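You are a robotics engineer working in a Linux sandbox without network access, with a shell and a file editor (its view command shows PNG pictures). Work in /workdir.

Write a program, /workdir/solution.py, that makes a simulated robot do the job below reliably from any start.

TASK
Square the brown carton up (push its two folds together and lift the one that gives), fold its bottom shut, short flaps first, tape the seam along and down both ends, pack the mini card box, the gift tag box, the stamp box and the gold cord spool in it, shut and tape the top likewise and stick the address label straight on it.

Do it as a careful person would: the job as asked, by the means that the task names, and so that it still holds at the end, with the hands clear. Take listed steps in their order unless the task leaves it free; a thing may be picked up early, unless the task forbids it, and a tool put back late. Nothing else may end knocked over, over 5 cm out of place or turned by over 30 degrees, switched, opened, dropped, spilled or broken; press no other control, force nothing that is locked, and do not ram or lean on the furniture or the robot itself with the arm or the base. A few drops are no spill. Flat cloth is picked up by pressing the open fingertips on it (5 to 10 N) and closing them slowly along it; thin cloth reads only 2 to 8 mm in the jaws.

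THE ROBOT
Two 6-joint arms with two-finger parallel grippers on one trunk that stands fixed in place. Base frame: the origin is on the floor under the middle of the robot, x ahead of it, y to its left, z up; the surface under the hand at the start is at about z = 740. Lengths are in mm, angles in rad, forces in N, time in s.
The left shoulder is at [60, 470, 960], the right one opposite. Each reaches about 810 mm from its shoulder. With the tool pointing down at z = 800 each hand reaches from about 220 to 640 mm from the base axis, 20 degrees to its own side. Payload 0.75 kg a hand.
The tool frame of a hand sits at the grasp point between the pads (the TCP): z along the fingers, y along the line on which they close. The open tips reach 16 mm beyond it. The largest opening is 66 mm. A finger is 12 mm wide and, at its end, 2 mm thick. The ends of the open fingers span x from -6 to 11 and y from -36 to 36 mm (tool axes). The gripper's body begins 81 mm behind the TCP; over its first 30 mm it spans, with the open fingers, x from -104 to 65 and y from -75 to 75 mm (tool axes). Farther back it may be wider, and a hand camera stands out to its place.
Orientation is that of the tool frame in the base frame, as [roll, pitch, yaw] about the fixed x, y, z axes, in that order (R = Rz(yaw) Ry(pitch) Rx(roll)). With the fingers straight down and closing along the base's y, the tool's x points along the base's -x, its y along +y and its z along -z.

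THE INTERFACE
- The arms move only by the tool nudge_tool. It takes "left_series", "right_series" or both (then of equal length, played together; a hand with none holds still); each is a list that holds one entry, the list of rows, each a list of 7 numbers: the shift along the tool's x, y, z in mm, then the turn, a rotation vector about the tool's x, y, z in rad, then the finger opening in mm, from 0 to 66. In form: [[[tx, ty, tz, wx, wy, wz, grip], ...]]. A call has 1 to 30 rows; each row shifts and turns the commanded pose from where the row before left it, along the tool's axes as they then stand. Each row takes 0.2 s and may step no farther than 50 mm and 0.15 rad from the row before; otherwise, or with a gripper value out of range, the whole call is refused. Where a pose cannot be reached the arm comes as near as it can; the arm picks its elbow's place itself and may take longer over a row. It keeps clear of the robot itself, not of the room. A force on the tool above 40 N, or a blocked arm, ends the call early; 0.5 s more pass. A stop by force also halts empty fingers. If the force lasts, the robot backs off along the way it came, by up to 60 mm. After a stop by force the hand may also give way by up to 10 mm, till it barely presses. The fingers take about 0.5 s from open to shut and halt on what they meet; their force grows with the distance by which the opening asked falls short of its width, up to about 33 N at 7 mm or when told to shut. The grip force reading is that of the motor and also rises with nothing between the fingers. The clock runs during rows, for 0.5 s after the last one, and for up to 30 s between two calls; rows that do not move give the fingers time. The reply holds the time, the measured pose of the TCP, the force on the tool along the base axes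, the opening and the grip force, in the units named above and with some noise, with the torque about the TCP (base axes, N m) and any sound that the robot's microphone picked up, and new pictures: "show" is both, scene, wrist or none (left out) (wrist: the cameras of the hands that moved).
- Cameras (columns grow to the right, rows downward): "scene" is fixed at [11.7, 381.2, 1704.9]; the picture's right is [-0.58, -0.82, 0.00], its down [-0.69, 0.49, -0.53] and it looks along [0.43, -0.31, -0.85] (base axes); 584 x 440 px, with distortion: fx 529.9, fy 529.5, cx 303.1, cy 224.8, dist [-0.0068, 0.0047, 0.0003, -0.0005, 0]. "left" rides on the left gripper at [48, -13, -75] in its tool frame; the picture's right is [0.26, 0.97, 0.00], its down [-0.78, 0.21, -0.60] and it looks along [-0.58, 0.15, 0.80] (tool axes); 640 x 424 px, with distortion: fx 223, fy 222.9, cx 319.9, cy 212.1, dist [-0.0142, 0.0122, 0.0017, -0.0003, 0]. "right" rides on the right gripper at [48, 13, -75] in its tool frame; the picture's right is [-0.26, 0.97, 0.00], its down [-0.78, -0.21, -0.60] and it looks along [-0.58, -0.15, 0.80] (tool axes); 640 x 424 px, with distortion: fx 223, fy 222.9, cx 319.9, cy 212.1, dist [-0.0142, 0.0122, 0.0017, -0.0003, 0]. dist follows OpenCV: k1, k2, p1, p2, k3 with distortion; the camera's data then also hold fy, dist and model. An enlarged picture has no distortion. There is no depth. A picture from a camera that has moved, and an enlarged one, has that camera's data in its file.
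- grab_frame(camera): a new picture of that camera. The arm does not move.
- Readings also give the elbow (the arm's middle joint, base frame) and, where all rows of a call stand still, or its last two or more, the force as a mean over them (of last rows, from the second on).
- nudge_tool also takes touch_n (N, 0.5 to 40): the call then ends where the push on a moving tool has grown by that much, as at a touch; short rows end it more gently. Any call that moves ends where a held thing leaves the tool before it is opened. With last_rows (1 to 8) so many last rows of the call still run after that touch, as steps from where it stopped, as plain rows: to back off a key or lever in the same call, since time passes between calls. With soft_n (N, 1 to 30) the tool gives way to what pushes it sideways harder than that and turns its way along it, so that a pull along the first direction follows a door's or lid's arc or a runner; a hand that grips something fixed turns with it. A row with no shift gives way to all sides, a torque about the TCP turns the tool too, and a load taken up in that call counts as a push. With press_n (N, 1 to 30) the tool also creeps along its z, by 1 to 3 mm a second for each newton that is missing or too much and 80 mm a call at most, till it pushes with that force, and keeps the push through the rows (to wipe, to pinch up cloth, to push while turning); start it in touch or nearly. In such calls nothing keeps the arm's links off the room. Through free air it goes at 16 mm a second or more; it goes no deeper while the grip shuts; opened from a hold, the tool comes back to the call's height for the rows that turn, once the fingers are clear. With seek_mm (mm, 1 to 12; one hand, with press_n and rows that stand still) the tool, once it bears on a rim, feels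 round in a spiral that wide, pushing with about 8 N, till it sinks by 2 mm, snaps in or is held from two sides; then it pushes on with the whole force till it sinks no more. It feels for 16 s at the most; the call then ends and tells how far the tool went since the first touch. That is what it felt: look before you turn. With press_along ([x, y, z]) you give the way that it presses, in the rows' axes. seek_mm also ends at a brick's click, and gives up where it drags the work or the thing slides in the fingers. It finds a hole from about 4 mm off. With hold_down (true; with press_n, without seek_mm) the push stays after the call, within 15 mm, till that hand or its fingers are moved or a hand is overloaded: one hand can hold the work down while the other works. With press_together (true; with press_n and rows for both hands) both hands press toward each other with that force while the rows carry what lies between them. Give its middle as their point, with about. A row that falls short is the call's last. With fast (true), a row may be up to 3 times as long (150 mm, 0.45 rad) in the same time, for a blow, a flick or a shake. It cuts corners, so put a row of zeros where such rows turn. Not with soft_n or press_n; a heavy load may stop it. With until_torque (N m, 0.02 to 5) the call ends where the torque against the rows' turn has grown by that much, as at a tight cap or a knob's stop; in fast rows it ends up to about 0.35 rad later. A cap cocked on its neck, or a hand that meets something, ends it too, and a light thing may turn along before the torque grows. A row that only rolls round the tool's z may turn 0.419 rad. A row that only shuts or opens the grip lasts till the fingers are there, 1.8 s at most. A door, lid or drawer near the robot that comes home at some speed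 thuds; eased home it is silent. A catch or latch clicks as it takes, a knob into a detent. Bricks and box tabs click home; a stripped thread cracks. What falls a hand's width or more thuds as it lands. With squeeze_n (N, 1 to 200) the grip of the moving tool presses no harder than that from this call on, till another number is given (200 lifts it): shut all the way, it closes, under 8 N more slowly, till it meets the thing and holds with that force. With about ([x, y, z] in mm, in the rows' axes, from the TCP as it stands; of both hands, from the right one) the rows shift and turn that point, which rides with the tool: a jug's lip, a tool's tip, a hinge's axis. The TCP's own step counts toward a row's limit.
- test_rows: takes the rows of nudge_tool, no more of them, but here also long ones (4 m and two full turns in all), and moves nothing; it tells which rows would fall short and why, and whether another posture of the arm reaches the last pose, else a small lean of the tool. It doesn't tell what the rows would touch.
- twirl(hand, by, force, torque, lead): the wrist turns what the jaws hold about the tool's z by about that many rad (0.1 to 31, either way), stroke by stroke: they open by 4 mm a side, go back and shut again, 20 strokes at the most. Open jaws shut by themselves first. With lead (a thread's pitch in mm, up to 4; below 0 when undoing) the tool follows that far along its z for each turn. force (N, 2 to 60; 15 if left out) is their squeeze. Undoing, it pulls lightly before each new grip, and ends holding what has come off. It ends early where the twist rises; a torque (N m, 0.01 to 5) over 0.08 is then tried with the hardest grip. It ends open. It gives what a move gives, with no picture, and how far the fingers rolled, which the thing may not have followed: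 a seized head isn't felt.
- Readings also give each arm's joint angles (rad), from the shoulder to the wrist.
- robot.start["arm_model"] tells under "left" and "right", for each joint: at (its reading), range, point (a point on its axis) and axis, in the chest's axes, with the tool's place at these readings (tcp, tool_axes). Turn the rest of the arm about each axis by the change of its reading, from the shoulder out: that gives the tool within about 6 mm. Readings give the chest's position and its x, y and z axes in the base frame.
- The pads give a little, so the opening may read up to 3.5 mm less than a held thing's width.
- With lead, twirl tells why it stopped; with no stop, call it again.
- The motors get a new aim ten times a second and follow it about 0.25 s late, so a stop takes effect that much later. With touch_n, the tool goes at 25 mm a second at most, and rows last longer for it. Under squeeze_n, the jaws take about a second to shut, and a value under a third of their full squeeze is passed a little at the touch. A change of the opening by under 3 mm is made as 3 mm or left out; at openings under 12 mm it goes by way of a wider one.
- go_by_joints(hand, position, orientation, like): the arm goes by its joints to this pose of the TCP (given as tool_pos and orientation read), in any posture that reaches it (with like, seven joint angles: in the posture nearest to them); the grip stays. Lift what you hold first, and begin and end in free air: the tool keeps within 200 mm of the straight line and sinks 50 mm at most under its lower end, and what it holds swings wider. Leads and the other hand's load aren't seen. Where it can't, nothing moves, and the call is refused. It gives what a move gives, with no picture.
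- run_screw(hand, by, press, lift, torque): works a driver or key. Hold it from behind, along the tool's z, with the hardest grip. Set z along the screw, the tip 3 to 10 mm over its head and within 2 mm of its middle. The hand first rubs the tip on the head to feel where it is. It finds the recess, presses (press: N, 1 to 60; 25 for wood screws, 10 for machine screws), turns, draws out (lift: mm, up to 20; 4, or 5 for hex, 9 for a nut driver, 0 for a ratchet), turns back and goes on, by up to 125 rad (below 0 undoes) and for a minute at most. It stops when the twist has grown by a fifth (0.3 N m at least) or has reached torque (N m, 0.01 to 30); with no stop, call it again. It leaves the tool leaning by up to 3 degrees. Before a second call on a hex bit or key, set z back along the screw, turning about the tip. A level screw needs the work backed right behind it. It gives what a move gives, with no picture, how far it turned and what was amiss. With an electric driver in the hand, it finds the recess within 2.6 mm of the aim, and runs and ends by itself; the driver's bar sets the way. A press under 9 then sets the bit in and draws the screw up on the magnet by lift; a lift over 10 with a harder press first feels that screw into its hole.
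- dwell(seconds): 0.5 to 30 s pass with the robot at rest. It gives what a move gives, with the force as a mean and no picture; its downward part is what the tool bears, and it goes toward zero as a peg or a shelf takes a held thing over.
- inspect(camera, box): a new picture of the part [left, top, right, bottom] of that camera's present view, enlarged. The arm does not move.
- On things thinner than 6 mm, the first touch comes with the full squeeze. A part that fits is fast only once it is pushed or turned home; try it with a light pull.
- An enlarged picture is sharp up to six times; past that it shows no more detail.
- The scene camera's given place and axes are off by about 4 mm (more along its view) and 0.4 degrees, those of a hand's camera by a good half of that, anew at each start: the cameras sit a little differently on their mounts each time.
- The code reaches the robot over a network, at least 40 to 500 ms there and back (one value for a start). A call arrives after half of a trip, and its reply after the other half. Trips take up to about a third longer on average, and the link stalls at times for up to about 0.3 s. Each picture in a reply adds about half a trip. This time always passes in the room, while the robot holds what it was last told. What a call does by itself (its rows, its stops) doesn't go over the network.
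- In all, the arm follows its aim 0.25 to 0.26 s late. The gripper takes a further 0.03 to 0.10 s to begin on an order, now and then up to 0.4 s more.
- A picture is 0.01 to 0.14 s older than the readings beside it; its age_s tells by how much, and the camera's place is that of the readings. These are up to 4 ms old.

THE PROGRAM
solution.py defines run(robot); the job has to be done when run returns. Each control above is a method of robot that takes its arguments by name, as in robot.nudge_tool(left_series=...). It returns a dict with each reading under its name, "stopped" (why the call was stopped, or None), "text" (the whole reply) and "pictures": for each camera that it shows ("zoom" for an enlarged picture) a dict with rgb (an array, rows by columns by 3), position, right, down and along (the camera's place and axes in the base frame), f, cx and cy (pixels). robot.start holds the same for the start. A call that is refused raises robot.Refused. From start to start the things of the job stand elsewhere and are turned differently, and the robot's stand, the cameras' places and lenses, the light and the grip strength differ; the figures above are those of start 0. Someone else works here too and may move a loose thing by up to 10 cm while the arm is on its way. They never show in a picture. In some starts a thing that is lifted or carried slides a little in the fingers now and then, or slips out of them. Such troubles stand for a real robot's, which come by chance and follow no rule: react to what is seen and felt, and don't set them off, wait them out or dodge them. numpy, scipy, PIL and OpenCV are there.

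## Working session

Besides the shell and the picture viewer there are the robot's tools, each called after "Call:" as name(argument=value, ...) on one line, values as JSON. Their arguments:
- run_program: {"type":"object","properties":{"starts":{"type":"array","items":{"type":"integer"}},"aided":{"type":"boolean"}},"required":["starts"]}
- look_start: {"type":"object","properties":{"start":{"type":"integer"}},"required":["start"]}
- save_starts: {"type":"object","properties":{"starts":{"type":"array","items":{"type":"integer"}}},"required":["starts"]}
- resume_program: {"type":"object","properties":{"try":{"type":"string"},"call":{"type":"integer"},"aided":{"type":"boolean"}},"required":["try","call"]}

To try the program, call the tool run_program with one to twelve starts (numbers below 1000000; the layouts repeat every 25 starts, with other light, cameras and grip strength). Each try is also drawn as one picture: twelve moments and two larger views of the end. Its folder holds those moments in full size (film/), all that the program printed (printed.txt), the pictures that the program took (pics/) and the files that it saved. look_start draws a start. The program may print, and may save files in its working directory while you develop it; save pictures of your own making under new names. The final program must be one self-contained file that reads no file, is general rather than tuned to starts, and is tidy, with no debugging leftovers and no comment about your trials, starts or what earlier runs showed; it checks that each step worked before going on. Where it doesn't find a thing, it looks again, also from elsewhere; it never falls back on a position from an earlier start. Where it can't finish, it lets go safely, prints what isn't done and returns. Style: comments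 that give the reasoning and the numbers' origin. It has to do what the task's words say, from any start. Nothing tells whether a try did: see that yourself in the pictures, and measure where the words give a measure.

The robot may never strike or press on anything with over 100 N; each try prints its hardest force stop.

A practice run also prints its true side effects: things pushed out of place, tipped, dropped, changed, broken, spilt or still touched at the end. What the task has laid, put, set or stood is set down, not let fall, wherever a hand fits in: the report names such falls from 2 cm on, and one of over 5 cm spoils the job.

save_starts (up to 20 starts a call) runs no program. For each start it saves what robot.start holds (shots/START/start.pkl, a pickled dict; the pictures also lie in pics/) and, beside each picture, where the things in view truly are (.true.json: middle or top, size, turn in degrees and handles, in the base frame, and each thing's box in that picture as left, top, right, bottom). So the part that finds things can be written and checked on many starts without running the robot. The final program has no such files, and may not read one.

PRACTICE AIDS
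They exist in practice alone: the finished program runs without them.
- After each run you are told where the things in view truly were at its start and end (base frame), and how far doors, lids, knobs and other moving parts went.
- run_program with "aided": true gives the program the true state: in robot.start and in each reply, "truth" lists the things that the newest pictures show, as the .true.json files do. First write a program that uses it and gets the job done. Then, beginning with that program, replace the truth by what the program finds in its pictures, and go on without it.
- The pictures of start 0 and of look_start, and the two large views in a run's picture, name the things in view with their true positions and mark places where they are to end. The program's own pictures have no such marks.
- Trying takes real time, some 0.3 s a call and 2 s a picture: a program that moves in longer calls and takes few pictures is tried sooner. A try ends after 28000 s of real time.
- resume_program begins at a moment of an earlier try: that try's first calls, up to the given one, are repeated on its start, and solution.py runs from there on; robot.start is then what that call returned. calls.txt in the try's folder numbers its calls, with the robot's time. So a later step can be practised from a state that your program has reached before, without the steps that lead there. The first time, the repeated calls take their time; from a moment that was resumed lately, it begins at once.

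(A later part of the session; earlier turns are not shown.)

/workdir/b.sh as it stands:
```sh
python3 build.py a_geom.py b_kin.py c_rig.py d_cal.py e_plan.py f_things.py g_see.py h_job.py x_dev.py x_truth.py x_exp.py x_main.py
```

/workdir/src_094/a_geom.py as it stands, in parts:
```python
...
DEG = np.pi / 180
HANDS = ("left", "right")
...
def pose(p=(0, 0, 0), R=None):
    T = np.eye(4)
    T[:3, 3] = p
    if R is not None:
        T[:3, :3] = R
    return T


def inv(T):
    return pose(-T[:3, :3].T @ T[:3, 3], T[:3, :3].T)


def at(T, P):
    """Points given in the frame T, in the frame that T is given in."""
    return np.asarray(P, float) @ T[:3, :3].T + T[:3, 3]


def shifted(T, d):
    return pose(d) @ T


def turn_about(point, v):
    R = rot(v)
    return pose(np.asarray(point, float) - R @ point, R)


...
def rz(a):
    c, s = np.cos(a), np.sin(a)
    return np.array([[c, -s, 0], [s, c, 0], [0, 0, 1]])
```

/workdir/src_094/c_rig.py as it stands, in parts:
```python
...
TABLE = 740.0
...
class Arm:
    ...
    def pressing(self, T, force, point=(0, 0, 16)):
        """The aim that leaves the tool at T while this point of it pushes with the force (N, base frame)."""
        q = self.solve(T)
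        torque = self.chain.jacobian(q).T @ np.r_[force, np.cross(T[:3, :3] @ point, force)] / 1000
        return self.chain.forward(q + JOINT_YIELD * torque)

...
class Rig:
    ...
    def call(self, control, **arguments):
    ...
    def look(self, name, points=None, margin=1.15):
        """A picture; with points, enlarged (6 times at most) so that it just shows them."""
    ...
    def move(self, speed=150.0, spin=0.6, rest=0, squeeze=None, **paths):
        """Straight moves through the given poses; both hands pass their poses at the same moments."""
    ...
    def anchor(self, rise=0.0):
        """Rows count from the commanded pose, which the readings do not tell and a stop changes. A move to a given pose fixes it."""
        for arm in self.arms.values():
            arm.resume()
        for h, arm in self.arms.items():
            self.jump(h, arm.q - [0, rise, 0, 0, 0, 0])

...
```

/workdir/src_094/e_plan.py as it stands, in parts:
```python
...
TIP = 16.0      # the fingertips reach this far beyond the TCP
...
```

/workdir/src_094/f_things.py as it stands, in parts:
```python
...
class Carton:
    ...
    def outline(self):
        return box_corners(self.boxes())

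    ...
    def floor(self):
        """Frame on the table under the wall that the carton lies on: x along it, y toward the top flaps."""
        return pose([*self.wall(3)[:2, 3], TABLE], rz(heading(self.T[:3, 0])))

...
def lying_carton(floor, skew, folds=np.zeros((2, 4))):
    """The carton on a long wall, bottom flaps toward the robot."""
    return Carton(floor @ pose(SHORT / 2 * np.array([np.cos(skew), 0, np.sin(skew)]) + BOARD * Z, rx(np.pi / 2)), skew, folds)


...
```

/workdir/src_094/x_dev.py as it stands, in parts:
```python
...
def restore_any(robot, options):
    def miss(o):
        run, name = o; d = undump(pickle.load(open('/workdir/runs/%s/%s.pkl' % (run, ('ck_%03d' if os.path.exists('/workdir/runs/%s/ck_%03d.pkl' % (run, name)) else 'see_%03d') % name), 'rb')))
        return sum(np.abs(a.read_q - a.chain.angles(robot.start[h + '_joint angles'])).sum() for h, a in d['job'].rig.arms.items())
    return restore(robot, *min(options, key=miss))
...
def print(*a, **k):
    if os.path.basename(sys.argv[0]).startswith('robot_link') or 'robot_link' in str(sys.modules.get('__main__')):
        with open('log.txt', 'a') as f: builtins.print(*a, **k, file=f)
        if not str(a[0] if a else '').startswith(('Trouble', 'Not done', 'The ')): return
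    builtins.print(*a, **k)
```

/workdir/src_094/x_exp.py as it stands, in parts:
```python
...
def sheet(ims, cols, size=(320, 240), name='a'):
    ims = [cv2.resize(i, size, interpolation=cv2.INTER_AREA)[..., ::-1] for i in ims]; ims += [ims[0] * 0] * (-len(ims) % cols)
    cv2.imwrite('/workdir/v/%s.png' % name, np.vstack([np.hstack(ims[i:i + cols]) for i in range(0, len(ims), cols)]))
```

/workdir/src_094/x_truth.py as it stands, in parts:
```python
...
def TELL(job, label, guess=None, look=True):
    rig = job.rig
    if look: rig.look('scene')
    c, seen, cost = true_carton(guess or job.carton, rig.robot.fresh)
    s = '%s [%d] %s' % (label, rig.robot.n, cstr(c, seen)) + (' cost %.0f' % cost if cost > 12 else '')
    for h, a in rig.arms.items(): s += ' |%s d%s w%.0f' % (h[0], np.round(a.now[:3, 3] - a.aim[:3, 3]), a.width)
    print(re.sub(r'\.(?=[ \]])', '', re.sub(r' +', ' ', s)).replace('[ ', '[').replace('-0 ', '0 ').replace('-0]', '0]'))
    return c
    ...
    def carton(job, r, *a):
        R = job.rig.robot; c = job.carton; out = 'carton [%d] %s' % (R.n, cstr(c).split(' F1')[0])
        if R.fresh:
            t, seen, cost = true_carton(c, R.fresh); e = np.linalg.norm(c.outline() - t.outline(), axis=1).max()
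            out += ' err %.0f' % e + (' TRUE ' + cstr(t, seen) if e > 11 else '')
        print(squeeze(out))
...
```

View /workdir/v/a.png

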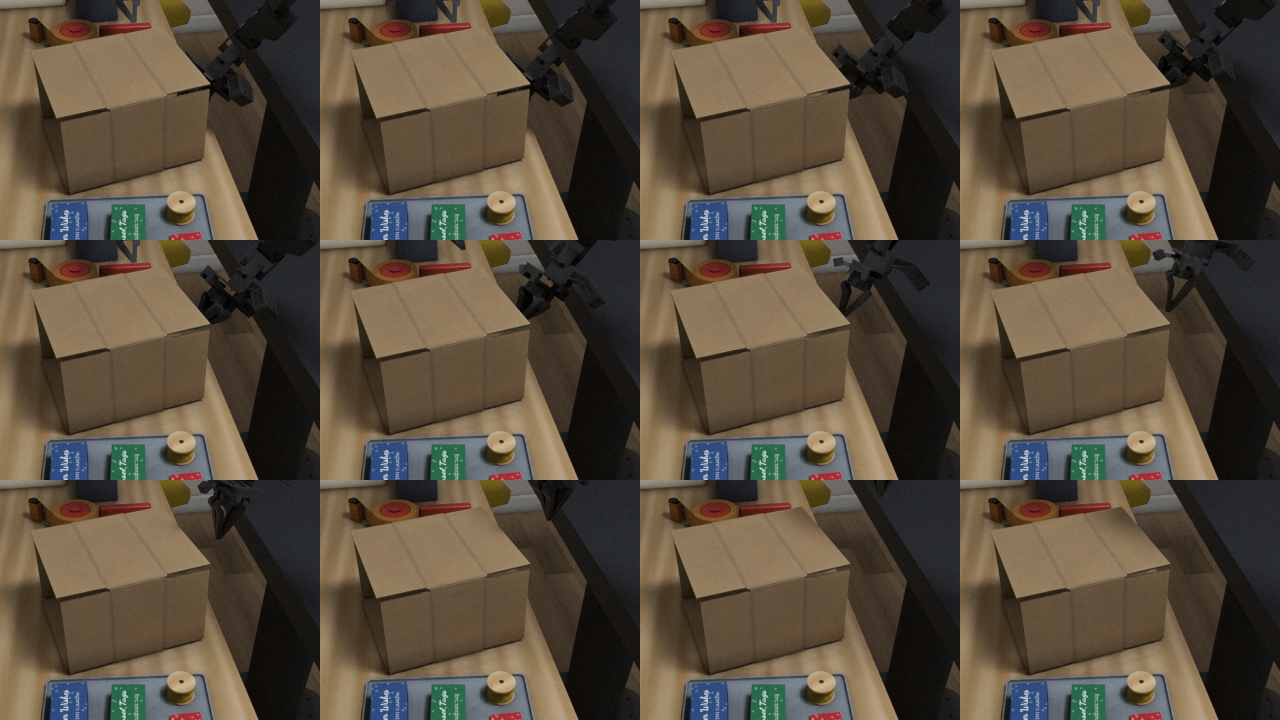

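```bash
cd /workdir; cat > src/x_main.py <<'E'
RESUME = [('094_start106', 77)]
STOP = None
def run(robot):
    job = restore_any(robot, RESUME)
    job.carton = lying_carton(job.carton.floor(), 90 * DEG)
    ims = [job.rig.look('scene', np.array([[250, 450, 740], [650, 0, 740], [400, 200, 1000]])).rgb]; TELL(job, 't', look=False)
    ims += [job.rig.look(h).rgb for h in HANDS]
    ims += [job.rig.look('left', at(job.rig.left.now, [[-25, -25, 0], [25, 25, 30]])).rgb]
    print('    Ltip', np.round(at(job.rig.left.now, TIP * Z)), job.rig.left.force, job.rig.left.width, 'Rtip', np.round(at(job.rig.right.now, TIP * Z)))
    sheet(ims, 2, (600, 420))
E
sh b.sh
```

```text
(no output)
```

Call:
resume_program(try="094_start106", call=90, aided=true)

```text
start 106: the program ran to its end; ended at 170 s after 4 calls; force stops 0; side effects: swap front bottom is still touched; picture: runs/096_start106/film.png
truly, at the start (base frame, mm): brown carton middle [470.0, 208.0, 742.0], turned -80.0 degrees; mini card box middle [593.0, 449.0, 761.0], turned -93.0 degrees; brown carton inside top [426.0, 200.0, 823.0], turned -80.0 degrees; gift tag box middle [503.0, 452.0, 758.0], turned -98.0 degrees; stamp box middle [420.0, 508.0, 759.0], turned -91.0 degrees; gold cord spool middle [411.0, 413.0, 761.0], turned 85.0 degrees; address label middle [459.0, -347.0, 815.0], turned -88.0 degrees; brown carton back bottom flap middle [408.0, 34.0, 751.0], turned to 0.0 degrees (shut 90.0, open 0.0); brown carton left bottom flap middle [378.0, 222.0, 748.0], turned to 0.0 degrees (shut 90.0, open 0.0); brown carton front bottom flap middle [380.0, 192.0, 742.0], turned to 0.0 degrees (shut 90.0, open 0.0); brown carton left wall middle [464.0, 238.0, 748.0],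 turned to 2.0 degrees (shut 90.0, open 0.0); brown carton back wall middle [498.0, 51.0, 751.0], turned to 178.0 degrees (shut 90.0, open 0.0); goods tray middle [504.0, 457.0, 745.0], turned -95.0 degrees; brown carton left top flap middle [550.0, 253.0, 748.0], turned to 0.0 degrees (shut 90.0, open 0.0); brown carton front top flap middle [559.0, 224.0, 742.0], turned to 0.0 degrees (shut 90.0, open 0.0); brown carton back top flap middle [588.0, 67.0, 751.0], turned to 0.0 degrees (shut 90.0, open 0.0)
truly, at the end (base frame, mm): brown carton middle [446.0, 205.0, 772.0], turned -75.0 degrees; mini card box middle [593.0, 449.0, 761.0], turned -93.0 degrees; brown carton inside top [422.0, 197.0, 862.0], turned -75.0 degrees; gift tag box middle [503.0, 452.0, 758.0], turned -98.0 degrees; stamp box middle [420.0, 508.0, 759.0], turned -91.0 degrees; gold cord spool middle [411.0, 413.0, 761.0], turned 85.0 degrees; address label middle [459.0, -347.0, 815.0], turned -88.0 degrees; brown carton front bottom flap middle [360.0, 181.0, 794.0], turned to 1.4 degrees (shut 90.0, open 0.0); brown carton right bottom flap middle [416.0, 62.0, 868.0], turned to 0.9 degrees (shut 90.0, open 0.0); brown carton right wall middle [498.0, 84.0, 848.0], turned to 77.4 degrees (shut 90.0, open 0.0); brown carton left bottom flap middle [357.0, 276.0, 871.0], turned to 1.2 degrees (shut 90.0, open 0.0); brown carton back bottom flap middle [405.0, 155.0, 949.0], turned to -1.1 degrees (shut 90.0, open 0.0); brown carton left wall middle [438.0, 300.0, 852.0], turned to 77.4 degrees (shut 90.0, open 0.0); brown carton back wall middle [491.0, 179.0, 927.0], turned to 102.6 degrees (shut 90.0, open 0.0); brown carton right top flap middle [580.0, 107.0, 828.0], turned to -0.0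 degrees (shut 90.0, open 0.0); brown carton front top flap middle [531.0, 229.0, 752.0], turned to 0.9 degrees (shut 90.0, open 0.0)
truly, parts that move: brown carton back bottom flap turns from 90 (shut) to 0 (open) degrees: 0 at the start, -1.1 to 0.5 on the way, -1.1 at the end; brown carton left bottom flap turns from 90 (shut) to 0 (open) degrees: 0 at the start, 0 to 2.4 on the way, 1.2 at the end; brown carton front bottom flap turns from 90 (shut) to 0 (open) degrees: 0 at the start, 0 to 4.4 on the way, 1.4 at the end; brown carton left wall turns from 90 (shut) to 0 (open) degrees: 2 at the start, 2 to 129.7 on the way, 77.4 at the end; brown carton back wall turns from 90 (shut) to 0 (open) degrees: 178 at the start, 50.3 to 178 on the way, 102.6 at the end; brown carton left top flap turns from 90 (shut) to 0 (open) degrees: 0 at the start, 0 to 0 on the way, 0 at the end; brown carton front top flap turns from 90 (shut) to 0 (open) degrees: 0 at the start, 0 to 0.9 on the way, 0.9 at the end; brown carton back top flap turns from 90 (shut) to 0 (open) degrees: 0 at the start, 0 to 0 on the way, 0 at the end
```

```bash
cd /workdir; cat runs/096_start106/log.txt | cut -c1-200
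```

```text
!! resume mismatch left [-1.22  0.53  1.98  1.16  0.89  2.4 ] [-1.25  0.5   1.98  1.12  0.93  2.41]
!! resume mismatch right [0.6  0.64 1.45 0.72 0.84 0.09] [ 0.66  0.61  1.47  1.23  0.83 -0.2 ]
t [78] K[468 192 850] hd -75 up[-1 56 13] skew 77 F0[1,-1,1,1] F1[0,?,?,1] |l d[-12 0 8] w0 |r d[-25 75 68] w66
    Ltip [334. 147. 803.] [ 2.4 -6.4 -7. ] 0.0 Rtip [431.   6. 907.]
```

View /workdir/v/a.png

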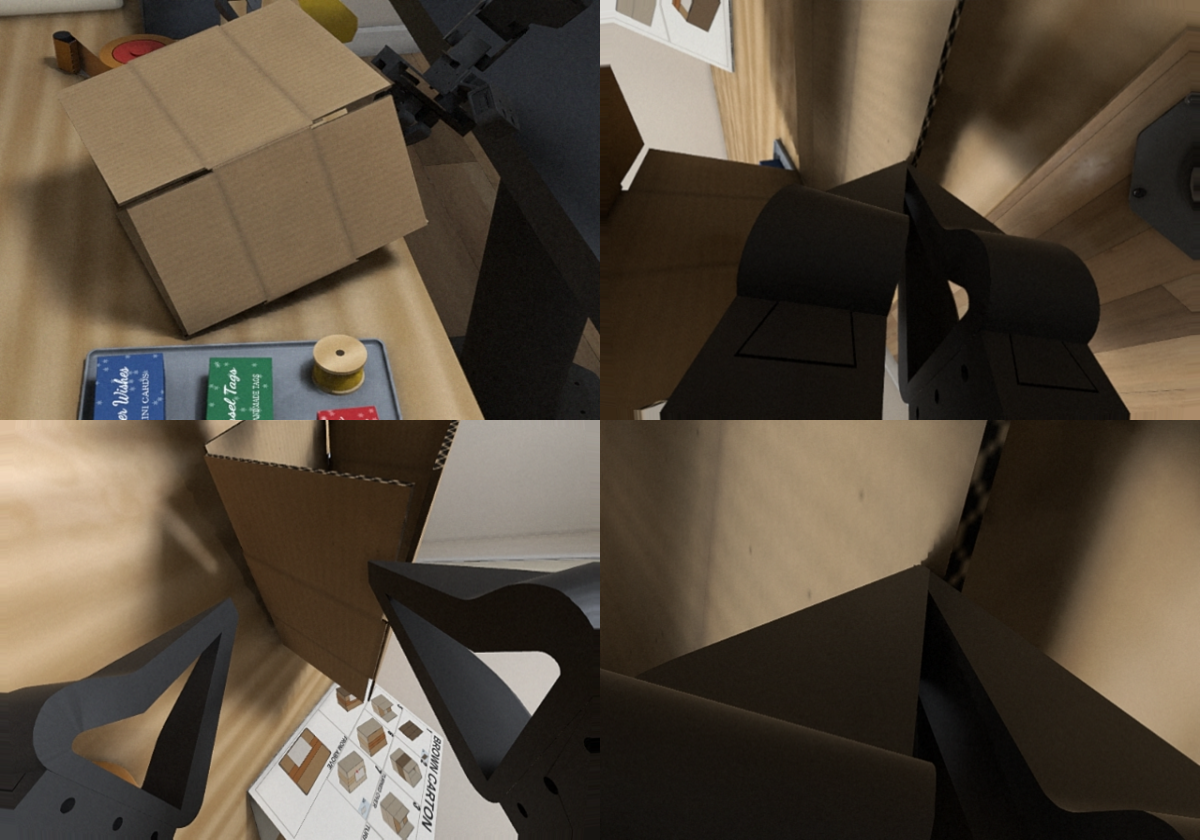

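```bash
cd /workdir; cat > src/x_main.py <<'E'
RESUME = [('094_start106', 77)]
STOP = None
def run(robot):
    job = restore_any(robot, RESUME); rig = job.rig
    job.carton = lying_carton(job.carton.floor(), 90 * DEG)
    ims = []
    def snap(s):
        TELL(job, s); ims.append(rig.look('left', at(rig.left.now, [[-25, -25, 0], [25, 25, 30]])).rgb); sheet(ims, 4)
    snap('start')
    for w in (4, 8, 14, 24, 40, 66, 0):
        rig.call('nudge_tool', left_series=[[[0, 0, 0, 0, 0, 0, w]] * 3]); snap('w%d' % w)
E
sh b.sh
```

```text
(no output)
```

Call:
resume_program(try="094_start106", call=90, aided=true)

```text
start 106: the program ran to its end; ended at 184 s after 23 calls; force stops 0; side effects: swap front bottom is still touched; picture: runs/097_start106/film.png
truly, at the start (base frame, mm): brown carton middle [470.0, 208.0, 742.0], turned -80.0 degrees; mini card box middle [593.0, 449.0, 761.0], turned -93.0 degrees; brown carton inside top [426.0, 200.0, 823.0], turned -80.0 degrees; gift tag box middle [503.0, 452.0, 758.0], turned -98.0 degrees; stamp box middle [420.0, 508.0, 759.0], turned -91.0 degrees; gold cord spool middle [411.0, 413.0, 761.0], turned 85.0 degrees; address label middle [459.0, -347.0, 815.0], turned -88.0 degrees; brown carton back bottom flap middle [408.0, 34.0, 751.0], turned to 0.0 degrees (shut 90.0, open 0.0); brown carton left bottom flap middle [378.0, 222.0, 748.0], turned to 0.0 degrees (shut 90.0, open 0.0); brown carton front bottom flap middle [380.0, 192.0, 742.0], turned to 0.0 degrees (shut 90.0, open 0.0); brown carton left wall middle [464.0, 238.0, 748.0], turned to 2.0 degrees (shut 90.0, open 0.0); brown carton back wall middle [498.0, 51.0, 751.0], turned to 178.0 degrees (shut 90.0, open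 0.0); goods tray middle [504.0, 457.0, 745.0], turned -95.0 degrees; brown carton left top flap middle [550.0, 253.0, 748.0], turned to 0.0 degrees (shut 90.0, open 0.0); brown carton front top flap middle [559.0, 224.0, 742.0], turned to 0.0 degrees (shut 90.0, open 0.0); brown carton back top flap middle [588.0, 67.0, 751.0], turned to 0.0 degrees (shut 90.0, open 0.0)
truly, at the end (base frame, mm): brown carton middle [445.0, 204.0, 772.0], turned -75.0 degrees; mini card box middle [593.0, 449.0, 761.0], turned -93.0 degrees; gift tag box middle [503.0, 452.0, 758.0], turned -98.0 degrees; stamp box middle [420.0, 508.0, 759.0], turned -91.0 degrees; gold cord spool middle [411.0, 413.0, 761.0], turned 85.0 degrees; address label middle [459.0, -347.0, 815.0], turned -88.0 degrees; brown carton front bottom flap middle [359.0, 181.0, 794.0], turned to 2.1 degrees (shut 90.0, open 0.0); brown carton right bottom flap middle [415.0, 56.0, 865.0], turned to 0.9 degrees (shut 90.0, open 0.0); brown carton right wall middle [497.0, 78.0, 845.0], turned to 73.6 degrees (shut 90.0, open 0.0); brown carton left bottom flap middle [358.0, 270.0, 871.0], turned to 1.2 degrees (shut 90.0, open 0.0); brown carton back bottom flap middle [407.0, 144.0, 946.0], turned to -1.1 degrees (shut 90.0, open 0.0); brown carton back wall middle [492.0, 167.0, 924.0], turned to 106.4 degrees (shut 90.0, open 0.0); brown carton left wall middle [439.0, 294.0, 851.0], turned to 73.6 degrees (shut 90.0, open 0.0); brown carton right top flap middle [579.0, 100.0, 825.0], turned to -0.0 degrees (shut 90.0, open 0.0); brown carton front top flap middle [531.0, 228.0, 752.0], turned to 1.9 degrees (shut 90.0, open 0.0); red tape gun middle [515.0, -164.0, 769.0], turned -2.0 degrees
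truly, parts that move: brown carton back bottom flap turns from 90 (shut) to 0 (open) degrees: 0 at the start, -1.1 to 0 on the way, -1.1 at the end; brown carton left bottom flap turns from 90 (shut) to 0 (open) degrees: 0 at the start, 0 to 1.2 on the way, 1.2 at the end; brown carton front bottom flap turns from 90 (shut) to 0 (open) degrees: 0 at the start, 0 to 2.6 on the way, 2.1 at the end; brown carton left wall turns from 90 (shut) to 0 (open) degrees: 2 at the start, 2 to 77.4 on the way, 73.6 at the end; brown carton back wall turns from 90 (shut) to 0 (open) degrees: 178 at the start, 102.6 to 178 on the way, 106.4 at the end; brown carton left top flap turns from 90 (shut) to 0 (open) degrees: 0 at the start, 0 to 0 on the way, 0 at the end; brown carton front top flap turns from 90 (shut) to 0 (open) degrees: 0 at the start, 0 to 1.9 on the way, 1.9 at the end; brown carton back top flap turns from 90 (shut) to 0 (open) degrees: 0 at the start, 0 to 0 on the way, 0 at the end
```

```bash
cd /workdir; cat runs/097_start106/log.txt | sed 's/F0.*F1[^|]*//' | cut -c1-200
```

```text
!! resume mismatch left [-1.22  0.53  1.98  1.16  0.89  2.4 ] [-1.25  0.5   1.98  1.12  0.93  2.41]
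!! resume mismatch right [0.6  0.64 1.45 0.72 0.84 0.09] [ 0.66  0.61  1.47  1.23  0.83 -0.2 ]
start [78] K[468 192 850] hd -75 up[-1 56 13] skew 77 |l d[-12 0 8] w0 |r d[-25 75 68] w66
w4 [81] K[465 192 849] hd -75 up[-1 56 13] skew 77 |l d[-12 1 9] w4 |r d[-25 75 68] w66
w8 [84] K[463 191 848] hd -74 up[-1 56 12] skew 77 |l d[-13 1 8] w8 |r d[-25 75 68] w66
w14 [87] K[461 191 847] hd -75 up[-1 56 12] skew 77 |l d[-13 1 8] w14 |r d[-25 75 68] w66
w24 [90] K[456 190 845] hd -75 up[-1 56 11] skew 77 |l d[-13 1 8] w24 |r d[-25 75 68] w66
w40 [93] K[451 185 842] hd -75 up[-1 56 10] skew 75 |l d[-13 2 8] w40 |r d[-25 75 68] w66
w66 [96] K[440 180 837] hd -75 up[-1 57 8] skew 74 |l d[-13 1 8] w66 |r d[-25 75 68] w66
w0 [99] K[468 186 848] hd -75 up[-1 56 13] skew 74 |l d[-13 1 8] w0 |r d[-25 75 68] w66
```

View /workdir/v/a.png

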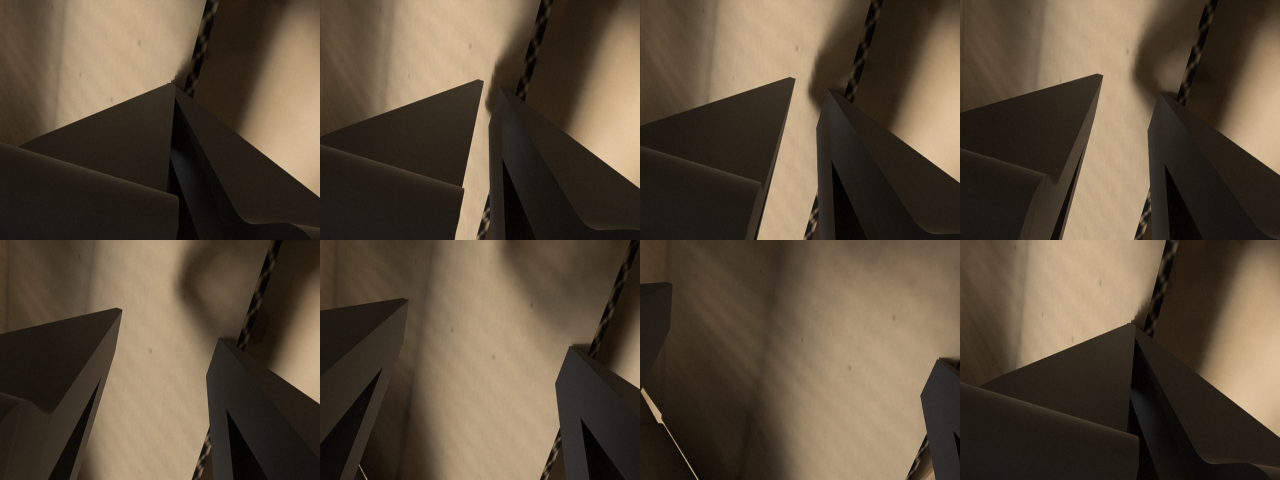

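```bash
cd /workdir; cat > src/x_main.py <<'E'
RESUME = [('094_start106', 77)]
STOP = None
def run(robot):
    job = restore_any(robot, RESUME); rig = job.rig; C = job.carton.floor()
    job.carton = lying_carton(C, 130 * DEG)
    ims = []
    def snap(s):
        c = TELL(job, s); ims.append(rig.look('left', at(rig.left.now, [[-12, -12, 8], [12, 12, 24]])).rgb); sheet(ims, 2, (600, 400))
        print('   tip in C', at(inv(C), at(rig.left.now, TIP * Z)), 'in true', at(inv(c.floor()), at(rig.left.now, TIP * Z)), 'floor', at(inv(C), c.floor()[:3, 3]), rig.left.force, rig.right.force)
    snap('start'); ims.append(rig.look('scene', job.carton.outline()).rgb); sheet(ims, 2, (600, 400))
E
sh b.sh; cat src/e_plan.py | sed -n 1,60p
```

```text
# ---------------------------------------------------------------------------
# Keeping clear. An arm is covered by balls, everything else by boxes (pose, half size).
# ---------------------------------------------------------------------------
TIP = 16.0      # the fingertips reach this far beyond the TCP


def tip_pose(point, R):
    """Tool pose that has the middle of its fingertips at this point."""
    return pose(np.asarray(point, float) - TIP * R[:, 2], R)


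def box(T, low, high):
    """The box between two corners given in the frame T."""
    low, high = np.array(low, float), np.array(high, float)
    return T @ pose((low + high) / 2), np.abs(high - low) / 2


def cylinder(T, radius, low, high):
    """As box, round the z axis of T; its half size has only two numbers."""
    return T @ pose((low + high) / 2 * Z), np.array([radius, (high - low) / 2])


def placed(T, solids):
    return [(T @ F, half) for F, half in solids]


def box_corners(boxes):
    signs = np.array([[i, j, k] for i in (-1, 1) for j in (-1, 1) for k in (-1, 1)])
    return np.concatenate([at(T, signs * half) for T, half in boxes])


def hand_balls(width, side):
    """Rows of x, y, z, radius (tool frame) and the clearance wanted, which is least near the fingertips."""
    balls = [(2, j * width / 2, TIP - 3, 6, -12) for j in (-1, 1)]      # the tips themselves are meant to touch
    for back in (9, 16, 25, 36, 50, 66, 82):
        # Seen in the hand cameras: a finger widens and thickens by 0.39 mm for each mm behind its tip.
        wide, thick = min(4 + 0.39 * back, 28), min(2 + 0.39 * back, 26)
        balls += [(i * (wide - thick / 2), j * (width + thick) / 2, TIP - back, thick / 2, 0.12 * (back - 9))
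                  for i in (-1, 0, 1) for j in (-1, 1)]
    balls += [(x, y, -86, 14, 10) for x in (-8, 8) for y in (-62, -40, -14, 14, 40, 62)]               # rail
    balls += [(x, y, -78, 5, 10) for x in (-16, 16) for y in (-71, 71)]
    balls += [(56, -13 * side, -81, 15, 10), (35, -13 * side, -95, 14, 10)]                            # camera
    balls += [(x, y, z, 20, 10) for x in (-50, -74, -98) for y in (-9, 9) for z in (-108, -132)]       # bracket
    balls += [(0, 0, -120, 28, 12), (0, 0, -160, 38, 12), (0, 0, -200, 44, 12)]                        # wrist
    return np.array(balls, float)


def arm_balls(arm, Q, width=None, laden=True):
    """Middles (postures x balls x 3), radii and wanted clearances of an arm and of what it carries."""
    chain, Q = arm.chain, np.atleast_2d(Q)
    hand = hand_balls(arm.grip if width is None else width, chain.side)
    if laden and arm.carried is not None:
        hand = np.vstack([hand, arm.carried])
    upper = Rotation.from_euler("ZY", np.c_[Q[:, 0], Q[:, 1] + chain.crook]).as_matrix()
    fore = Rotation.from_euler("ZY", np.c_[Q[:, 0], Q[:, 1] + Q[:, 2]]).as_matrix()
    R = fore @ Rotation.from_euler("ZYZ", Q[:, 3:]).as_matrix()
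    elbow = chain.shoulder + chain.upper * upper[:, :, 2]
    wrist = elbow + chain.fore * fore[:, :, 2]
    share = np.linspace(0, 0.84, 6)[None, :, None]
```

Call:
resume_program(try="094_start106", call=87, aided=true)

```text
start 106: the program ran to its end; ended at 163 s after 3 calls; force stops 0; side effects: swap right bottom is still touched; swap front bottom is still touched; picture: runs/098_start106/film.png
truly, at the start (base frame, mm): brown carton middle [470.0, 208.0, 742.0], turned -80.0 degrees; mini card box middle [593.0, 449.0, 761.0], turned -93.0 degrees; brown carton inside top [426.0, 200.0, 823.0], turned -80.0 degrees; gift tag box middle [503.0, 452.0, 758.0], turned -98.0 degrees; stamp box middle [420.0, 508.0, 759.0], turned -91.0 degrees; gold cord spool middle [411.0, 413.0, 761.0], turned 85.0 degrees; address label middle [459.0, -347.0, 815.0], turned -88.0 degrees; brown carton back bottom flap middle [408.0, 34.0, 751.0], turned to 0.0 degrees (shut 90.0, open 0.0); brown carton left bottom flap middle [378.0, 222.0, 748.0], turned to 0.0 degrees (shut 90.0, open 0.0); brown carton front bottom flap middle [380.0, 192.0, 742.0], turned to 0.0 degrees (shut 90.0, open 0.0); brown carton left wall middle [464.0, 238.0, 748.0], turned to 2.0 degrees (shut 90.0, open 0.0); brown carton back wall middle [498.0, 51.0, 751.0], turned to 178.0 degrees (shut 90.0, open 0.0); goods tray middle [504.0, 457.0, 745.0], turned -95.0 degrees; brown carton left top flap middle [550.0, 253.0, 748.0], turned to 0.0 degrees (shut 90.0, open 0.0); brown carton front top flap middle [559.0, 224.0, 742.0], turned to 0.0 degrees (shut 90.0, open 0.0); brown carton back top flap middle [588.0, 67.0, 751.0], turned to 0.0 degrees (shut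 90.0, open 0.0)
truly, at the end (base frame, mm): brown carton middle [488.0, 213.0, 746.0], turned -75.0 degrees; mini card box middle [593.0, 449.0, 761.0], turned -93.0 degrees; brown carton inside top [439.0, 200.0, 824.0], turned -75.0 degrees; gift tag box middle [503.0, 452.0, 758.0], turned -98.0 degrees; stamp box middle [420.0, 508.0, 759.0], turned -91.0 degrees; gold cord spool middle [411.0, 413.0, 761.0], turned 85.0 degrees; address label middle [459.0, -347.0, 815.0], turned -88.0 degrees; brown carton front bottom flap middle [400.0, 189.0, 742.0], turned to 4.4 degrees (shut 90.0, open 0.0); brown carton right bottom flap middle [415.0, 130.0, 804.0], turned to -1.0 degrees (shut 90.0, open 0.0); brown carton back bottom flap middle [364.0, 285.0, 866.0], turned to -1.1 degrees (shut 90.0, open 0.0); brown carton right wall middle [499.0, 154.0, 810.0], turned to 129.7 degrees (shut 90.0, open 0.0); brown carton back wall middle [452.0, 309.0, 872.0], turned to 50.3 degrees (shut 90.0, open 0.0); brown carton left bottom flap middle [357.0, 345.0, 802.0], turned to 2.4 degrees (shut 90.0, open 0.0); brown carton right top flap middle [583.0, 177.0, 817.0], turned to -0.0 degrees (shut 90.0, open 0.0); brown carton back top flap middle [540.0, 333.0, 879.0], turned to 0.0 degrees (shut 90.0, open 0.0); brown carton left wall middle [441.0, 369.0, 808.0], turned to 129.7 degrees (shut 90.0, open 0.0)
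truly, parts that move: brown carton back bottom flap turns from 90 (shut) to 0 (open) degrees: 0 at the start, -1.1 to 0.5 on the way, -1.1 at the end; brown carton left bottom flap turns from 90 (shut) to 0 (open) degrees: 0 at the start, 0 to 2.4 on the way, 2.4 at the end; brown carton front bottom flap turns from 90 (shut) to 0 (open) degrees: 0 at the start, 0 to 4.4 on the way, 4.4 at the end; brown carton left wall turns from 90 (shut) to 0 (open) degrees: 2 at the start, 2 to 129.7 on the way, 129.7 at the end; brown carton back wall turns from 90 (shut) to 0 (open) degrees: 178 at the start, 50.3 to 178 on the way, 50.3 at the end; brown carton left top flap turns from 90 (shut) to 0 (open) degrees: 0 at the start, 0 to 0 on the way, 0 at the end; brown carton front top flap turns from 90 (shut) to 0 (open) degrees: 0 at the start, 0 to 0 on the way, 0 at the end; brown carton back top flap turns from 90 (shut) to 0 (open) degrees: 0 at the start, 0 to 0 on the way, 0 at the end
```

```bash
cd /workdir; cat runs/098_start106/log.txt | cut -c1-200
```

```text
!! resume mismatch left [-1.22  0.53  1.98  1.16  0.89  2.4 ] [-1.15  0.68  1.93  1.29  0.82  2.29]
!! resume mismatch right [0.6  0.64 1.45 0.72 0.84 0.09] [0.94 1.04 0.76 1.1  0.67 0.19]
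start [78] K[470 261 809] hd -75 up[0 57 -4] skew 130 F0[-1,-1,2,4] F1[0,0,?,?] |l d[27 9 -53] w0 |r d[-62 260 52] w64
   tip in C [  18.77 -118.85    2.34] in true [  25.08 -126.12    2.34] floor [-11.78   6.06   0.  ] [-0.6 -0.4 15.9] [-6.4 -5.3  9.5]
```

View /workdir/v/a.png

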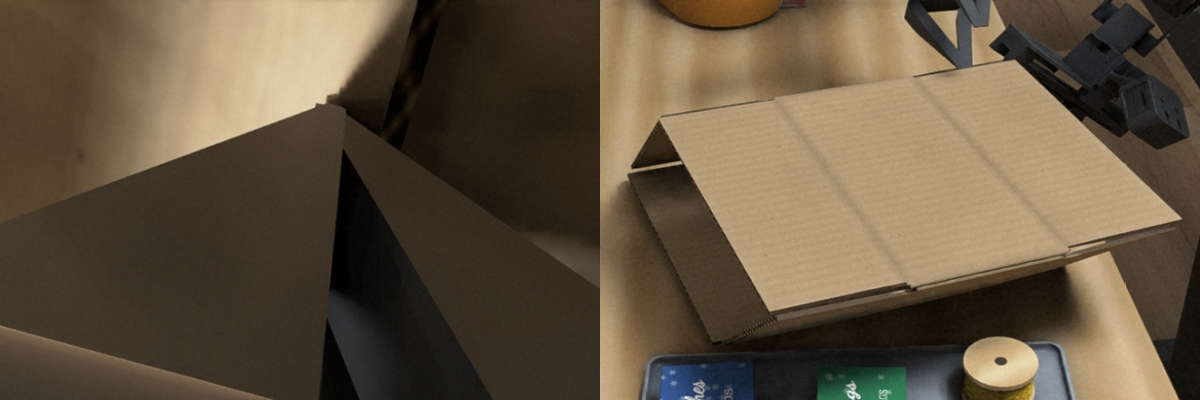

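```bash
cd /workdir; cat > src/x_main.py <<'E'
RESUME = [('094_start106', 77)]
STOP = None
def run(robot):
    job = restore_any(robot, RESUME); rig = job.rig; C = job.carton.floor(); way = C[:3, :3]; left = rig.left
    job.carton = lying_carton(C, 90 * DEG)
    ims = []
    def snap(s):
        c = TELL(job, s); ims.append(rig.look('left', at(rig.left.now, [[-22, -22, 8], [22, 22, 24]])).rgb); sheet(ims[-12:], 4)
        print('   tip in true', at(inv(c.floor()), at(rig.left.now, TIP * Z)), rig.left.force, np.round(left.q, 2)); return c.T[2, 2] / DEG
    rig.anchor(); snap('start')
    here = left.now; tipz = at(here, TIP * Z)[2]
    low = shifted(here, way @ [0, 36, 0] + (TABLE + 3 - tipz) * Z)
    def test(s, T):
        rig.move(left=shifted(T, 16 * Z), speed=40, rest=1)
        if abs(snap(s)) < 1.5: print('FREE after', s); raise Stop
        rig.move(left=T, speed=40, rest=1)
    try:
        rig.move(left=low, speed=40, rest=1); snap('low')
        # small rocking about the line into the carton: one corner of the tip is the fulcrum
        p = at(low, TIP * Z)
        for a in (20, -20):
            rig.move(left=[left.pressing(turn_about(p, low[:3, 2] * k * a * DEG) @ low, -3 * Z) for k in (0.3, 0.6, 1)], speed=40, rest=1)
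            test('roll %d' % a, turn_about(p, low[:3, 2] * a * DEG) @ low)
        rig.move(left=low, speed=40, rest=1)
        s = -np.sign(low[2, 1]); w = 14
        left.grip = w; low = low @ pose([0, -s * w / 2, 0]); rig.move(left=low, speed=40, rest=3); snap('open')
        d = 1 if (low @ pose(R=rz(np.pi / 2)))[2, 0] < 0 else -1
        print('dir', d)
        for a in (45, 80, 100, 115):
            T = turn_about(p, low[:3, 2] * d * a * DEG) @ low
            rig.move(left=T, speed=40, rest=1); test('strip %d' % a, T)
    except Stop: pass
E
sh b.sh
```

```text
(no output)
```

Call:
resume_program(try="094_start106", call=90, aided=true)

```text
start 106: the program ran to its end; ended at 179 s after 11 calls; force stops 0; side effects: none; picture: runs/099_start106/film.png
truly, at the start (base frame, mm): brown carton middle [470.0, 208.0, 742.0], turned -80.0 degrees; mini card box middle [593.0, 449.0, 761.0], turned -93.0 degrees; brown carton inside top [426.0, 200.0, 823.0], turned -80.0 degrees; gift tag box middle [503.0, 452.0, 758.0], turned -98.0 degrees; stamp box middle [420.0, 508.0, 759.0], turned -91.0 degrees; gold cord spool middle [411.0, 413.0, 761.0], turned 85.0 degrees; address label middle [459.0, -347.0, 815.0], turned -88.0 degrees; brown carton back bottom flap middle [408.0, 34.0, 751.0], turned to 0.0 degrees (shut 90.0, open 0.0); brown carton left bottom flap middle [378.0, 222.0, 748.0], turned to 0.0 degrees (shut 90.0, open 0.0); brown carton front bottom flap middle [380.0, 192.0, 742.0], turned to 0.0 degrees (shut 90.0, open 0.0); brown carton left wall middle [464.0, 238.0, 748.0], turned to 2.0 degrees (shut 90.0, open 0.0); brown carton back wall middle [498.0, 51.0, 751.0], turned to 178.0 degrees (shut 90.0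, open 0.0); goods tray middle [504.0, 457.0, 745.0], turned -95.0 degrees; brown carton left top flap middle [550.0, 253.0, 748.0], turned to 0.0 degrees (shut 90.0, open 0.0); brown carton front top flap middle [559.0, 224.0, 742.0], turned to 0.0 degrees (shut 90.0, open 0.0); brown carton back top flap middle [588.0, 67.0, 751.0], turned to 0.0 degrees (shut 90.0, open 0.0)
truly, at the end (base frame, mm): brown carton middle [491.0, 205.0, 742.0], turned -79.0 degrees; mini card box middle [593.0, 449.0, 761.0], turned -93.0 degrees; brown carton inside top [448.0, 197.0, 824.0], turned -79.0 degrees; gift tag box middle [503.0, 452.0, 758.0], turned -98.0 degrees; stamp box middle [420.0, 508.0, 759.0], turned -91.0 degrees; gold cord spool middle [411.0, 413.0, 761.0], turned 85.0 degrees; address label middle [459.0, -347.0, 815.0], turned -88.0 degrees; brown carton front bottom flap middle [402.0, 188.0, 742.0], turned to -0.0 degrees (shut 90.0, open 0.0); brown carton right bottom flap middle [430.0, 59.0, 820.0], turned to 0.9 degrees (shut 90.0, open 0.0); brown carton left bottom flap middle [389.0, 277.0, 821.0], turned to 1.2 degrees (shut 90.0, open 0.0); brown carton back bottom flap middle [410.0, 147.0, 901.0], turned to -1.1 degrees (shut 90.0, open 0.0); brown carton right wall middle [516.0, 75.0, 820.0], turned to 74.7 degrees (shut 90.0, open 0.0); brown carton back wall middle [499.0, 164.0, 900.0], turned to 105.3 degrees (shut 90.0, open 0.0); brown carton left wall middle [474.0, 294.0, 821.0], turned to 74.7 degrees (shut 90.0, open 0.0); brown carton right top flap middle [602.0, 91.0, 820.0], turned to -0.0 degrees (shut 90.0, open 0.0); brown carton front top flap middle [581.0, 222.0, 743.0], turned to 1.2 degrees (shut 90.0, open 0.0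)
truly, parts that move: brown carton back bottom flap turns from 90 (shut) to 0 (open) degrees: 0 at the start, -1.1 to 0 on the way, -1.1 at the end; brown carton left bottom flap turns from 90 (shut) to 0 (open) degrees: 0 at the start, 0 to 1.2 on the way, 1.2 at the end; brown carton front bottom flap turns from 90 (shut) to 0 (open) degrees: 0 at the start, 0 to 1.9 on the way, -0 at the end; brown carton left wall turns from 90 (shut) to 0 (open) degrees: 2 at the start, 2 to 77.4 on the way, 74.7 at the end; brown carton back wall turns from 90 (shut) to 0 (open) degrees: 178 at the start, 102.6 to 178 on the way, 105.3 at the end; brown carton left top flap turns from 90 (shut) to 0 (open) degrees: 0 at the start, 0 to 0 on the way, 0 at the end; brown carton front top flap turns from 90 (shut) to 0 (open) degrees: 0 at the start, 0 to 1.3 on the way, 1.2 at the end; brown carton back top flap turns from 90 (shut) to 0 (open) degrees: 0 at the start, 0 to 0 on the way, 0 at the end
```

```bash
cd /workdir; cat runs/099_start106/log.txt | sed 's/F0.*F1[^|]*//' | cut -c1-150
```

```text
!! resume mismatch left [-1.22  0.53  1.98  1.16  0.89  2.4 ] [-1.25  0.5   1.98  1.12  0.93  2.41]
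!! resume mismatch right [0.6  0.64 1.45 0.72 0.84 0.09] [ 0.66  0.61  1.47  1.23  0.83 -0.2 ]
start [80] K[469 191 850] hd -75 up[-1 56 13] skew 77 |l d[0 0 1] w0 |r d[0 0 0] w66
   tip in true [  25.86 -122.82   63.45] [ 0.5 -0.7 -1.7] [-1.23  0.5   1.98  1.09  0.93  2.44]
low [83] K[491 192 822] hd -75 up[0 57 0] skew 76 |l d[0 -1 1] w0 |r d[0 0 0] w66
   tip in true [  23.9  -127.16    4.45] [-3.3  5.4  4.6] [-1.15  0.68  1.93  1.25  0.84  2.31]
roll 20 [87] K[495 184 821] hd -79 up[0 57 0] skew 75 |l d[2 3 0] w0 |r d[0 0 0] w66
   tip in true [  24.23 -126.16   19.22] [ 3.5 -6.  -7.2] [-1.13  0.63  1.94  1.22  0.84  2.71]
FREE after roll 20
```

```bash
cd /workdir; cat off.py pl.py | head -70; cat src/f_things.py | sed -n 1,125p; nproc
```

```text
# offline access to the library
import os
for _p in sorted(os.listdir('/workdir/src')):
    if _p.endswith('.py') and (_p[0]<'x' or _p in('x_dev.py','x_truth.py','x_exp.py')): exec(compile(open('/workdir/src/'+_p).read(),'/workdir/src/'+_p,'exec'))
def load(p): return undump(pickle.load(open(p,'rb')))
def save(name,ims,cols=3,scale=1):
    H=max(i.shape[0] for i in ims); W=max(i.shape[1] for i in ims)
    ims=[cv2.copyMakeBorder(i,0,H-i.shape[0],0,W-i.shape[1],0) for i in ims]
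    while len(ims)%cols: ims.append(np.zeros((H,W,3),np.uint8))
    m=np.vstack([np.hstack(ims[i:i+cols]) for i in range(0,len(ims),cols)])
    if scale!=1: m=cv2.resize(m,None,fx=scale,fy=scale,interpolation=cv2.INTER_AREA if scale<1 else cv2.INTER_CUBIC)
    cv2.imwrite('/workdir/v/'+name+'.png',m[:,:,::-1])
def dots(im,uv,c=(0,255,255),r=1):
    for u in np.reshape(uv,(-1,2)):
        if abs(u).max()<3e3: cv2.circle(im,(int(u[0]*16),int(u[1]*16)),int(r*16),c,-1,cv2.LINE_AA,4)
import glob
if 'Job' not in globals():
    class Job: pass
def pic(path,rig,name):
    from dv import loadpic
    p=loadpic(path)
    if name=='scene': return View(p,rig.scene_pose,name)
    a=rig.arms[name]; q=a.chain.inverse(camera_pose(p)@inv(a.camera),flip=False)
    return View(p,a.chain.forward(q+a.offset)@a.camera@a.mount,name)
def rect(v,T,xr,yr,st=0.5,grid=20):
    """view drawn on the x-y plane of T, with a grid"""
    u,w=np.meshgrid(np.arange(xr[0],xr[1],st),np.arange(yr[1],yr[0],-st)); im=sample(v.rgb,v.project(at(T,np.stack([u,w,0*u],-1)))).copy()
    ov=im.copy()
    for x in range(int(np.ceil(xr[0]/grid))*grid,xr[1],grid):
        c=int((x-xr[0])/st); ov[:,c]=(0,255,255); cv2.putText(im,str(x),(c+1,10),0,0.33,(255,255,255),1)
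    for y in range(int(np.ceil((yr[0]+1)/grid))*grid,yr[1]+1,grid):
        c=int((yr[1]-y)/st); ov[c]=(0,255,255); cv2.putText(im,str(y),(1,c-1),0,0.33,(255,255,255),1)
    return cv2.addWeighted(im,0.75,ov,0.25,0)
exec(open('/workdir/off.py').read())
import time
cv2.setNumThreads(1)
def rec(a):
    p=a.split(':'); return load(glob.glob('runs/%s/see_%03d.pkl'%(p[0].replace('_','_start'),int(p[1])))[0])
def index():
    f='/workdir/index.pkl'; I=pickle.load(open(f,'rb')) if os.path.exists(f) else {}
    for p in sorted(glob.glob('runs/*/see_*.pkl')):
        k=p.split('/')[1].replace('start','')+':'+str(int(p.split('_')[-1][:-4]))
        if k not in I: I[k]=pickle.load(open(p,'rb'))['kind']
    pickle.dump(I,open(f,'wb')); return I
def sights(d): return [Sight(v,d['job'].rig.arms.values()) for v in d['views']]
def others(d,without=()): return [b for n,bs in d['job'].things.items() if n not in ('table','stand','tray')+tuple(without) for b in bs]
def draw(S,solids,oth=(),truth=None,step=5):
    ims=[]
    for s in S:
        im=s.view.rgb.copy(); im[s.depth<1e3]//=2; im[s.depth<1e3,2]+=60
        for so,c in ((truth,(0,255,0)),(solids,(255,0,255))):
            if so: o=Outline(s,so,so+list(oth),step); dots(im,s.view.project(o.P[s.shows(o.P)]),c,0.9)
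        ims.append(im)
    return ims
def pmap(f,ks):
    import multiprocessing as mp
    with mp.Pool(2) as p: return p.map(f,ks,1)

# ---------------------------------------------------------------------------
# The things. Their sizes were measured in enlarged pictures.
# ---------------------------------------------------------------------------
BOARD = 3.5
LONG, SHORT, FLAP = 220.0, 160.0, 80.0
FLAT = 2 * DEG                  # skew of the carton as it comes
WALL_HALF = (47.0, 50.5)        # half height of the short and of the long walls: the long flaps shut over the short ones


class Carton:
    """Four walls round the z axis of the frame T: 0 and 2 are the short ones, at +x and -x, 1 and 3 the long ones.

    skew is the angle between neighbouring walls (90 degrees when square). folds[end, wall] is how far a flap is
    folded in, and taped[end] whether tape lies on that end. End 0 is at +z, and is always the end being worked on.
    """

    def __init__(self, T, skew, folds, taped=(False, False)):
        self.T, self.skew, self.folds, self.taped = T, skew, np.array(folds, float), taped

    def but(self, T=None, skew=None, folds=None, taped=None):
        """A copy with these changes; folds (new angles by wall) and taped are those of end 0."""
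        other = Carton(self.T if T is None else T, self.skew if skew is None else skew, self.folds,
                       self.taped if taped is None else (taped, self.taped[1]))
        for wall, angle in (folds or {}).items():
            other.folds[0, wall] = angle
        return other

    def upended(self):
        """The same carton with its ends' numbers swapped, by half a turn of the frame about x."""
        return Carton(self.T @ pose(R=rx(np.pi)), np.pi - self.skew, self.folds[::-1][:, [0, 3, 2, 1]], self.taped[::-1])

    def sheared(self, skew, held):
        """The carton at another skew, with this wall where it was."""
        other = self.but(skew=skew)
        return other.but(T=self.wall(held) @ inv(other.wall(held)) @ other.T)

    def wall(self, i):
        """Frame in the middle of a wall's board: x points outward, y along the wall."""
        R = rz((self.skew - np.pi / 2, np.pi / 2)[i % 2] + np.pi * (i // 2))
        middle = (LONG / 2 * X, SHORT / 2 * level(self.skew))[i % 2] * (1, -1)[i // 2]
        return self.T @ pose(middle + R[:, 0] * BOARD / 2, R)

    def flap(self, i, angle=None, end=0):
        """Frame in the middle of a flap's fold: x points out of its outer face, z to its free edge."""
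        angle = self.folds[end, i] if angle is None else angle
        return self.wall(i) @ pose(R=rx(np.pi * end)) @ pose(WALL_HALF[i % 2] * Z, ry(-angle))

    def walls(self):
        return [(self.wall(i), np.array([BOARD / 2, (SHORT, LONG)[i % 2] / 2, WALL_HALF[i % 2]])) for i in range(4)]

    def plate(self, i, angle=None, end=0, length=FLAP):
        half = (SHORT, LONG)[i % 2] / 2 - BOARD
        return box(self.flap(i, angle, end), [-BOARD / 2, -half, 0], [BOARD / 2, half, length])

    def boxes(self, stubs=()):
        """Walls and flaps; of the flaps of end 0 that are named in stubs, which a hand works on, only the inner half."""
        return self.walls() + [self.plate(i, None, end, FLAP / (1 + (end == 0 and i in stubs))) for i in range(4) for end in (0, 1)]

    def solids(self):
        """All that shows edges. The tape is 48 mm wide and reaches halfway down the walls."""
        x, z = LONG / 2 + BOARD + 0.3, WALL_HALF[1] + BOARD + 0.3
        return self.boxes() + [box(self.T, [-x, -24, 0], [x, 24, sign * z]) for taped, sign in zip(self.taped, (1, -1)) if taped]

    def thing(self):
        """The carton as a rigid Thing, in a level frame at its middle."""
        solids = placed(pose(-self.T[:3, 3]), self.solids())
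        return Thing(solids, {"brown": np.array([T[:3, 3] for T, _ in solids[:4]])}, solids, self.T[2, 3] - TABLE, ASKEW)

    def carried(self, F):
        """The carton when that level frame has gone to F."""
        return self.but(T=F @ pose(R=self.T[:3, :3]))

    def outline(self):
        return box_corners(self.boxes())

    def middle(self):
        """Middle of gravity."""
        plates = self.boxes()
        return np.average([T[:3, 3] for T, _ in plates], 0, [half.prod() for _, half in plates])

    def floor(self):
        """Frame on the table under the wall that the carton lies on: x along it, y toward the top flaps."""
        return pose([*self.wall(3)[:2, 3], TABLE], rz(heading(self.T[:3, 0])))

    def on_table(self, clear=0.0):
        return self.but(T=shifted(self.T, (TABLE + clear - self.outline()[:, 2].min()) * Z))

    def mishaps(self):
        """What the carton may have become when a step went wrong: sheared, or toppled over one of its sides."""
        sheared = [self.but(skew=skew * DEG) for skew in (2, 14, 28, 44, 60, 76, 92, 108, 124) if not any(self.taped)]
        toppled = [self.but(T=self.T @ pose(R=rot(axis * sign * np.pi / 2))) for axis in np.eye(3) for sign in (1, -1) if abs(self.T[2, :3] @ axis) < 0.5]
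        return [carton.on_table() for carton in sheared + toppled]


def lying_carton(floor, skew, folds=np.zeros((2, 4))):
    """The carton on a long wall, bottom flaps toward the robot."""
    return Carton(floor @ pose(SHORT / 2 * np.array([np.cos(skew), 0, np.sin(skew)]) + BOARD * Z, rx(np.pi / 2)), skew, folds)


# The tape gun's frame: origin in the middle of its roller, x from the handle to the roller, z along the roller,
# upward as it lies on its side.
ROLLER = 11.8
GUN_HEIGHT = 30.0
GUN_ROLL = np.array([-104.5, 58.5, 0])


def gun_balls():
    """As hand_balls, in the gun's frame; the roller itself is left out, since it is meant to touch."""
    rim = [(*(GUN_ROLL + 40 * level(a))[:2], z, 15, 6) for a in np.arange(8) * np.pi / 4 for z in (-15, 14)]
    return np.array(rim + [(x, 31, 0, 19, 8) for x in (-200, -230, -260, -285)] + [(-38, 12, z, 16, 2) for z in (-14, 10)], float)


GUN_TIP = np.array([-182.0, 31, -16])


def gun_grip(tilt):
    """The hand takes the handle just behind the roll, where the weight twists the grip least, leaning forward (degrees)."""
    return tip_pose(GUN_TIP + [0.7 * tilt, 0, 0], axes(ry(-tilt * DEG) @ -Z, y=-Y))


GUN_MIDDLE = np.array([-120.0, 50, 0])
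GUN_HELD = np.array([-182.0, 31, -5])


2
```

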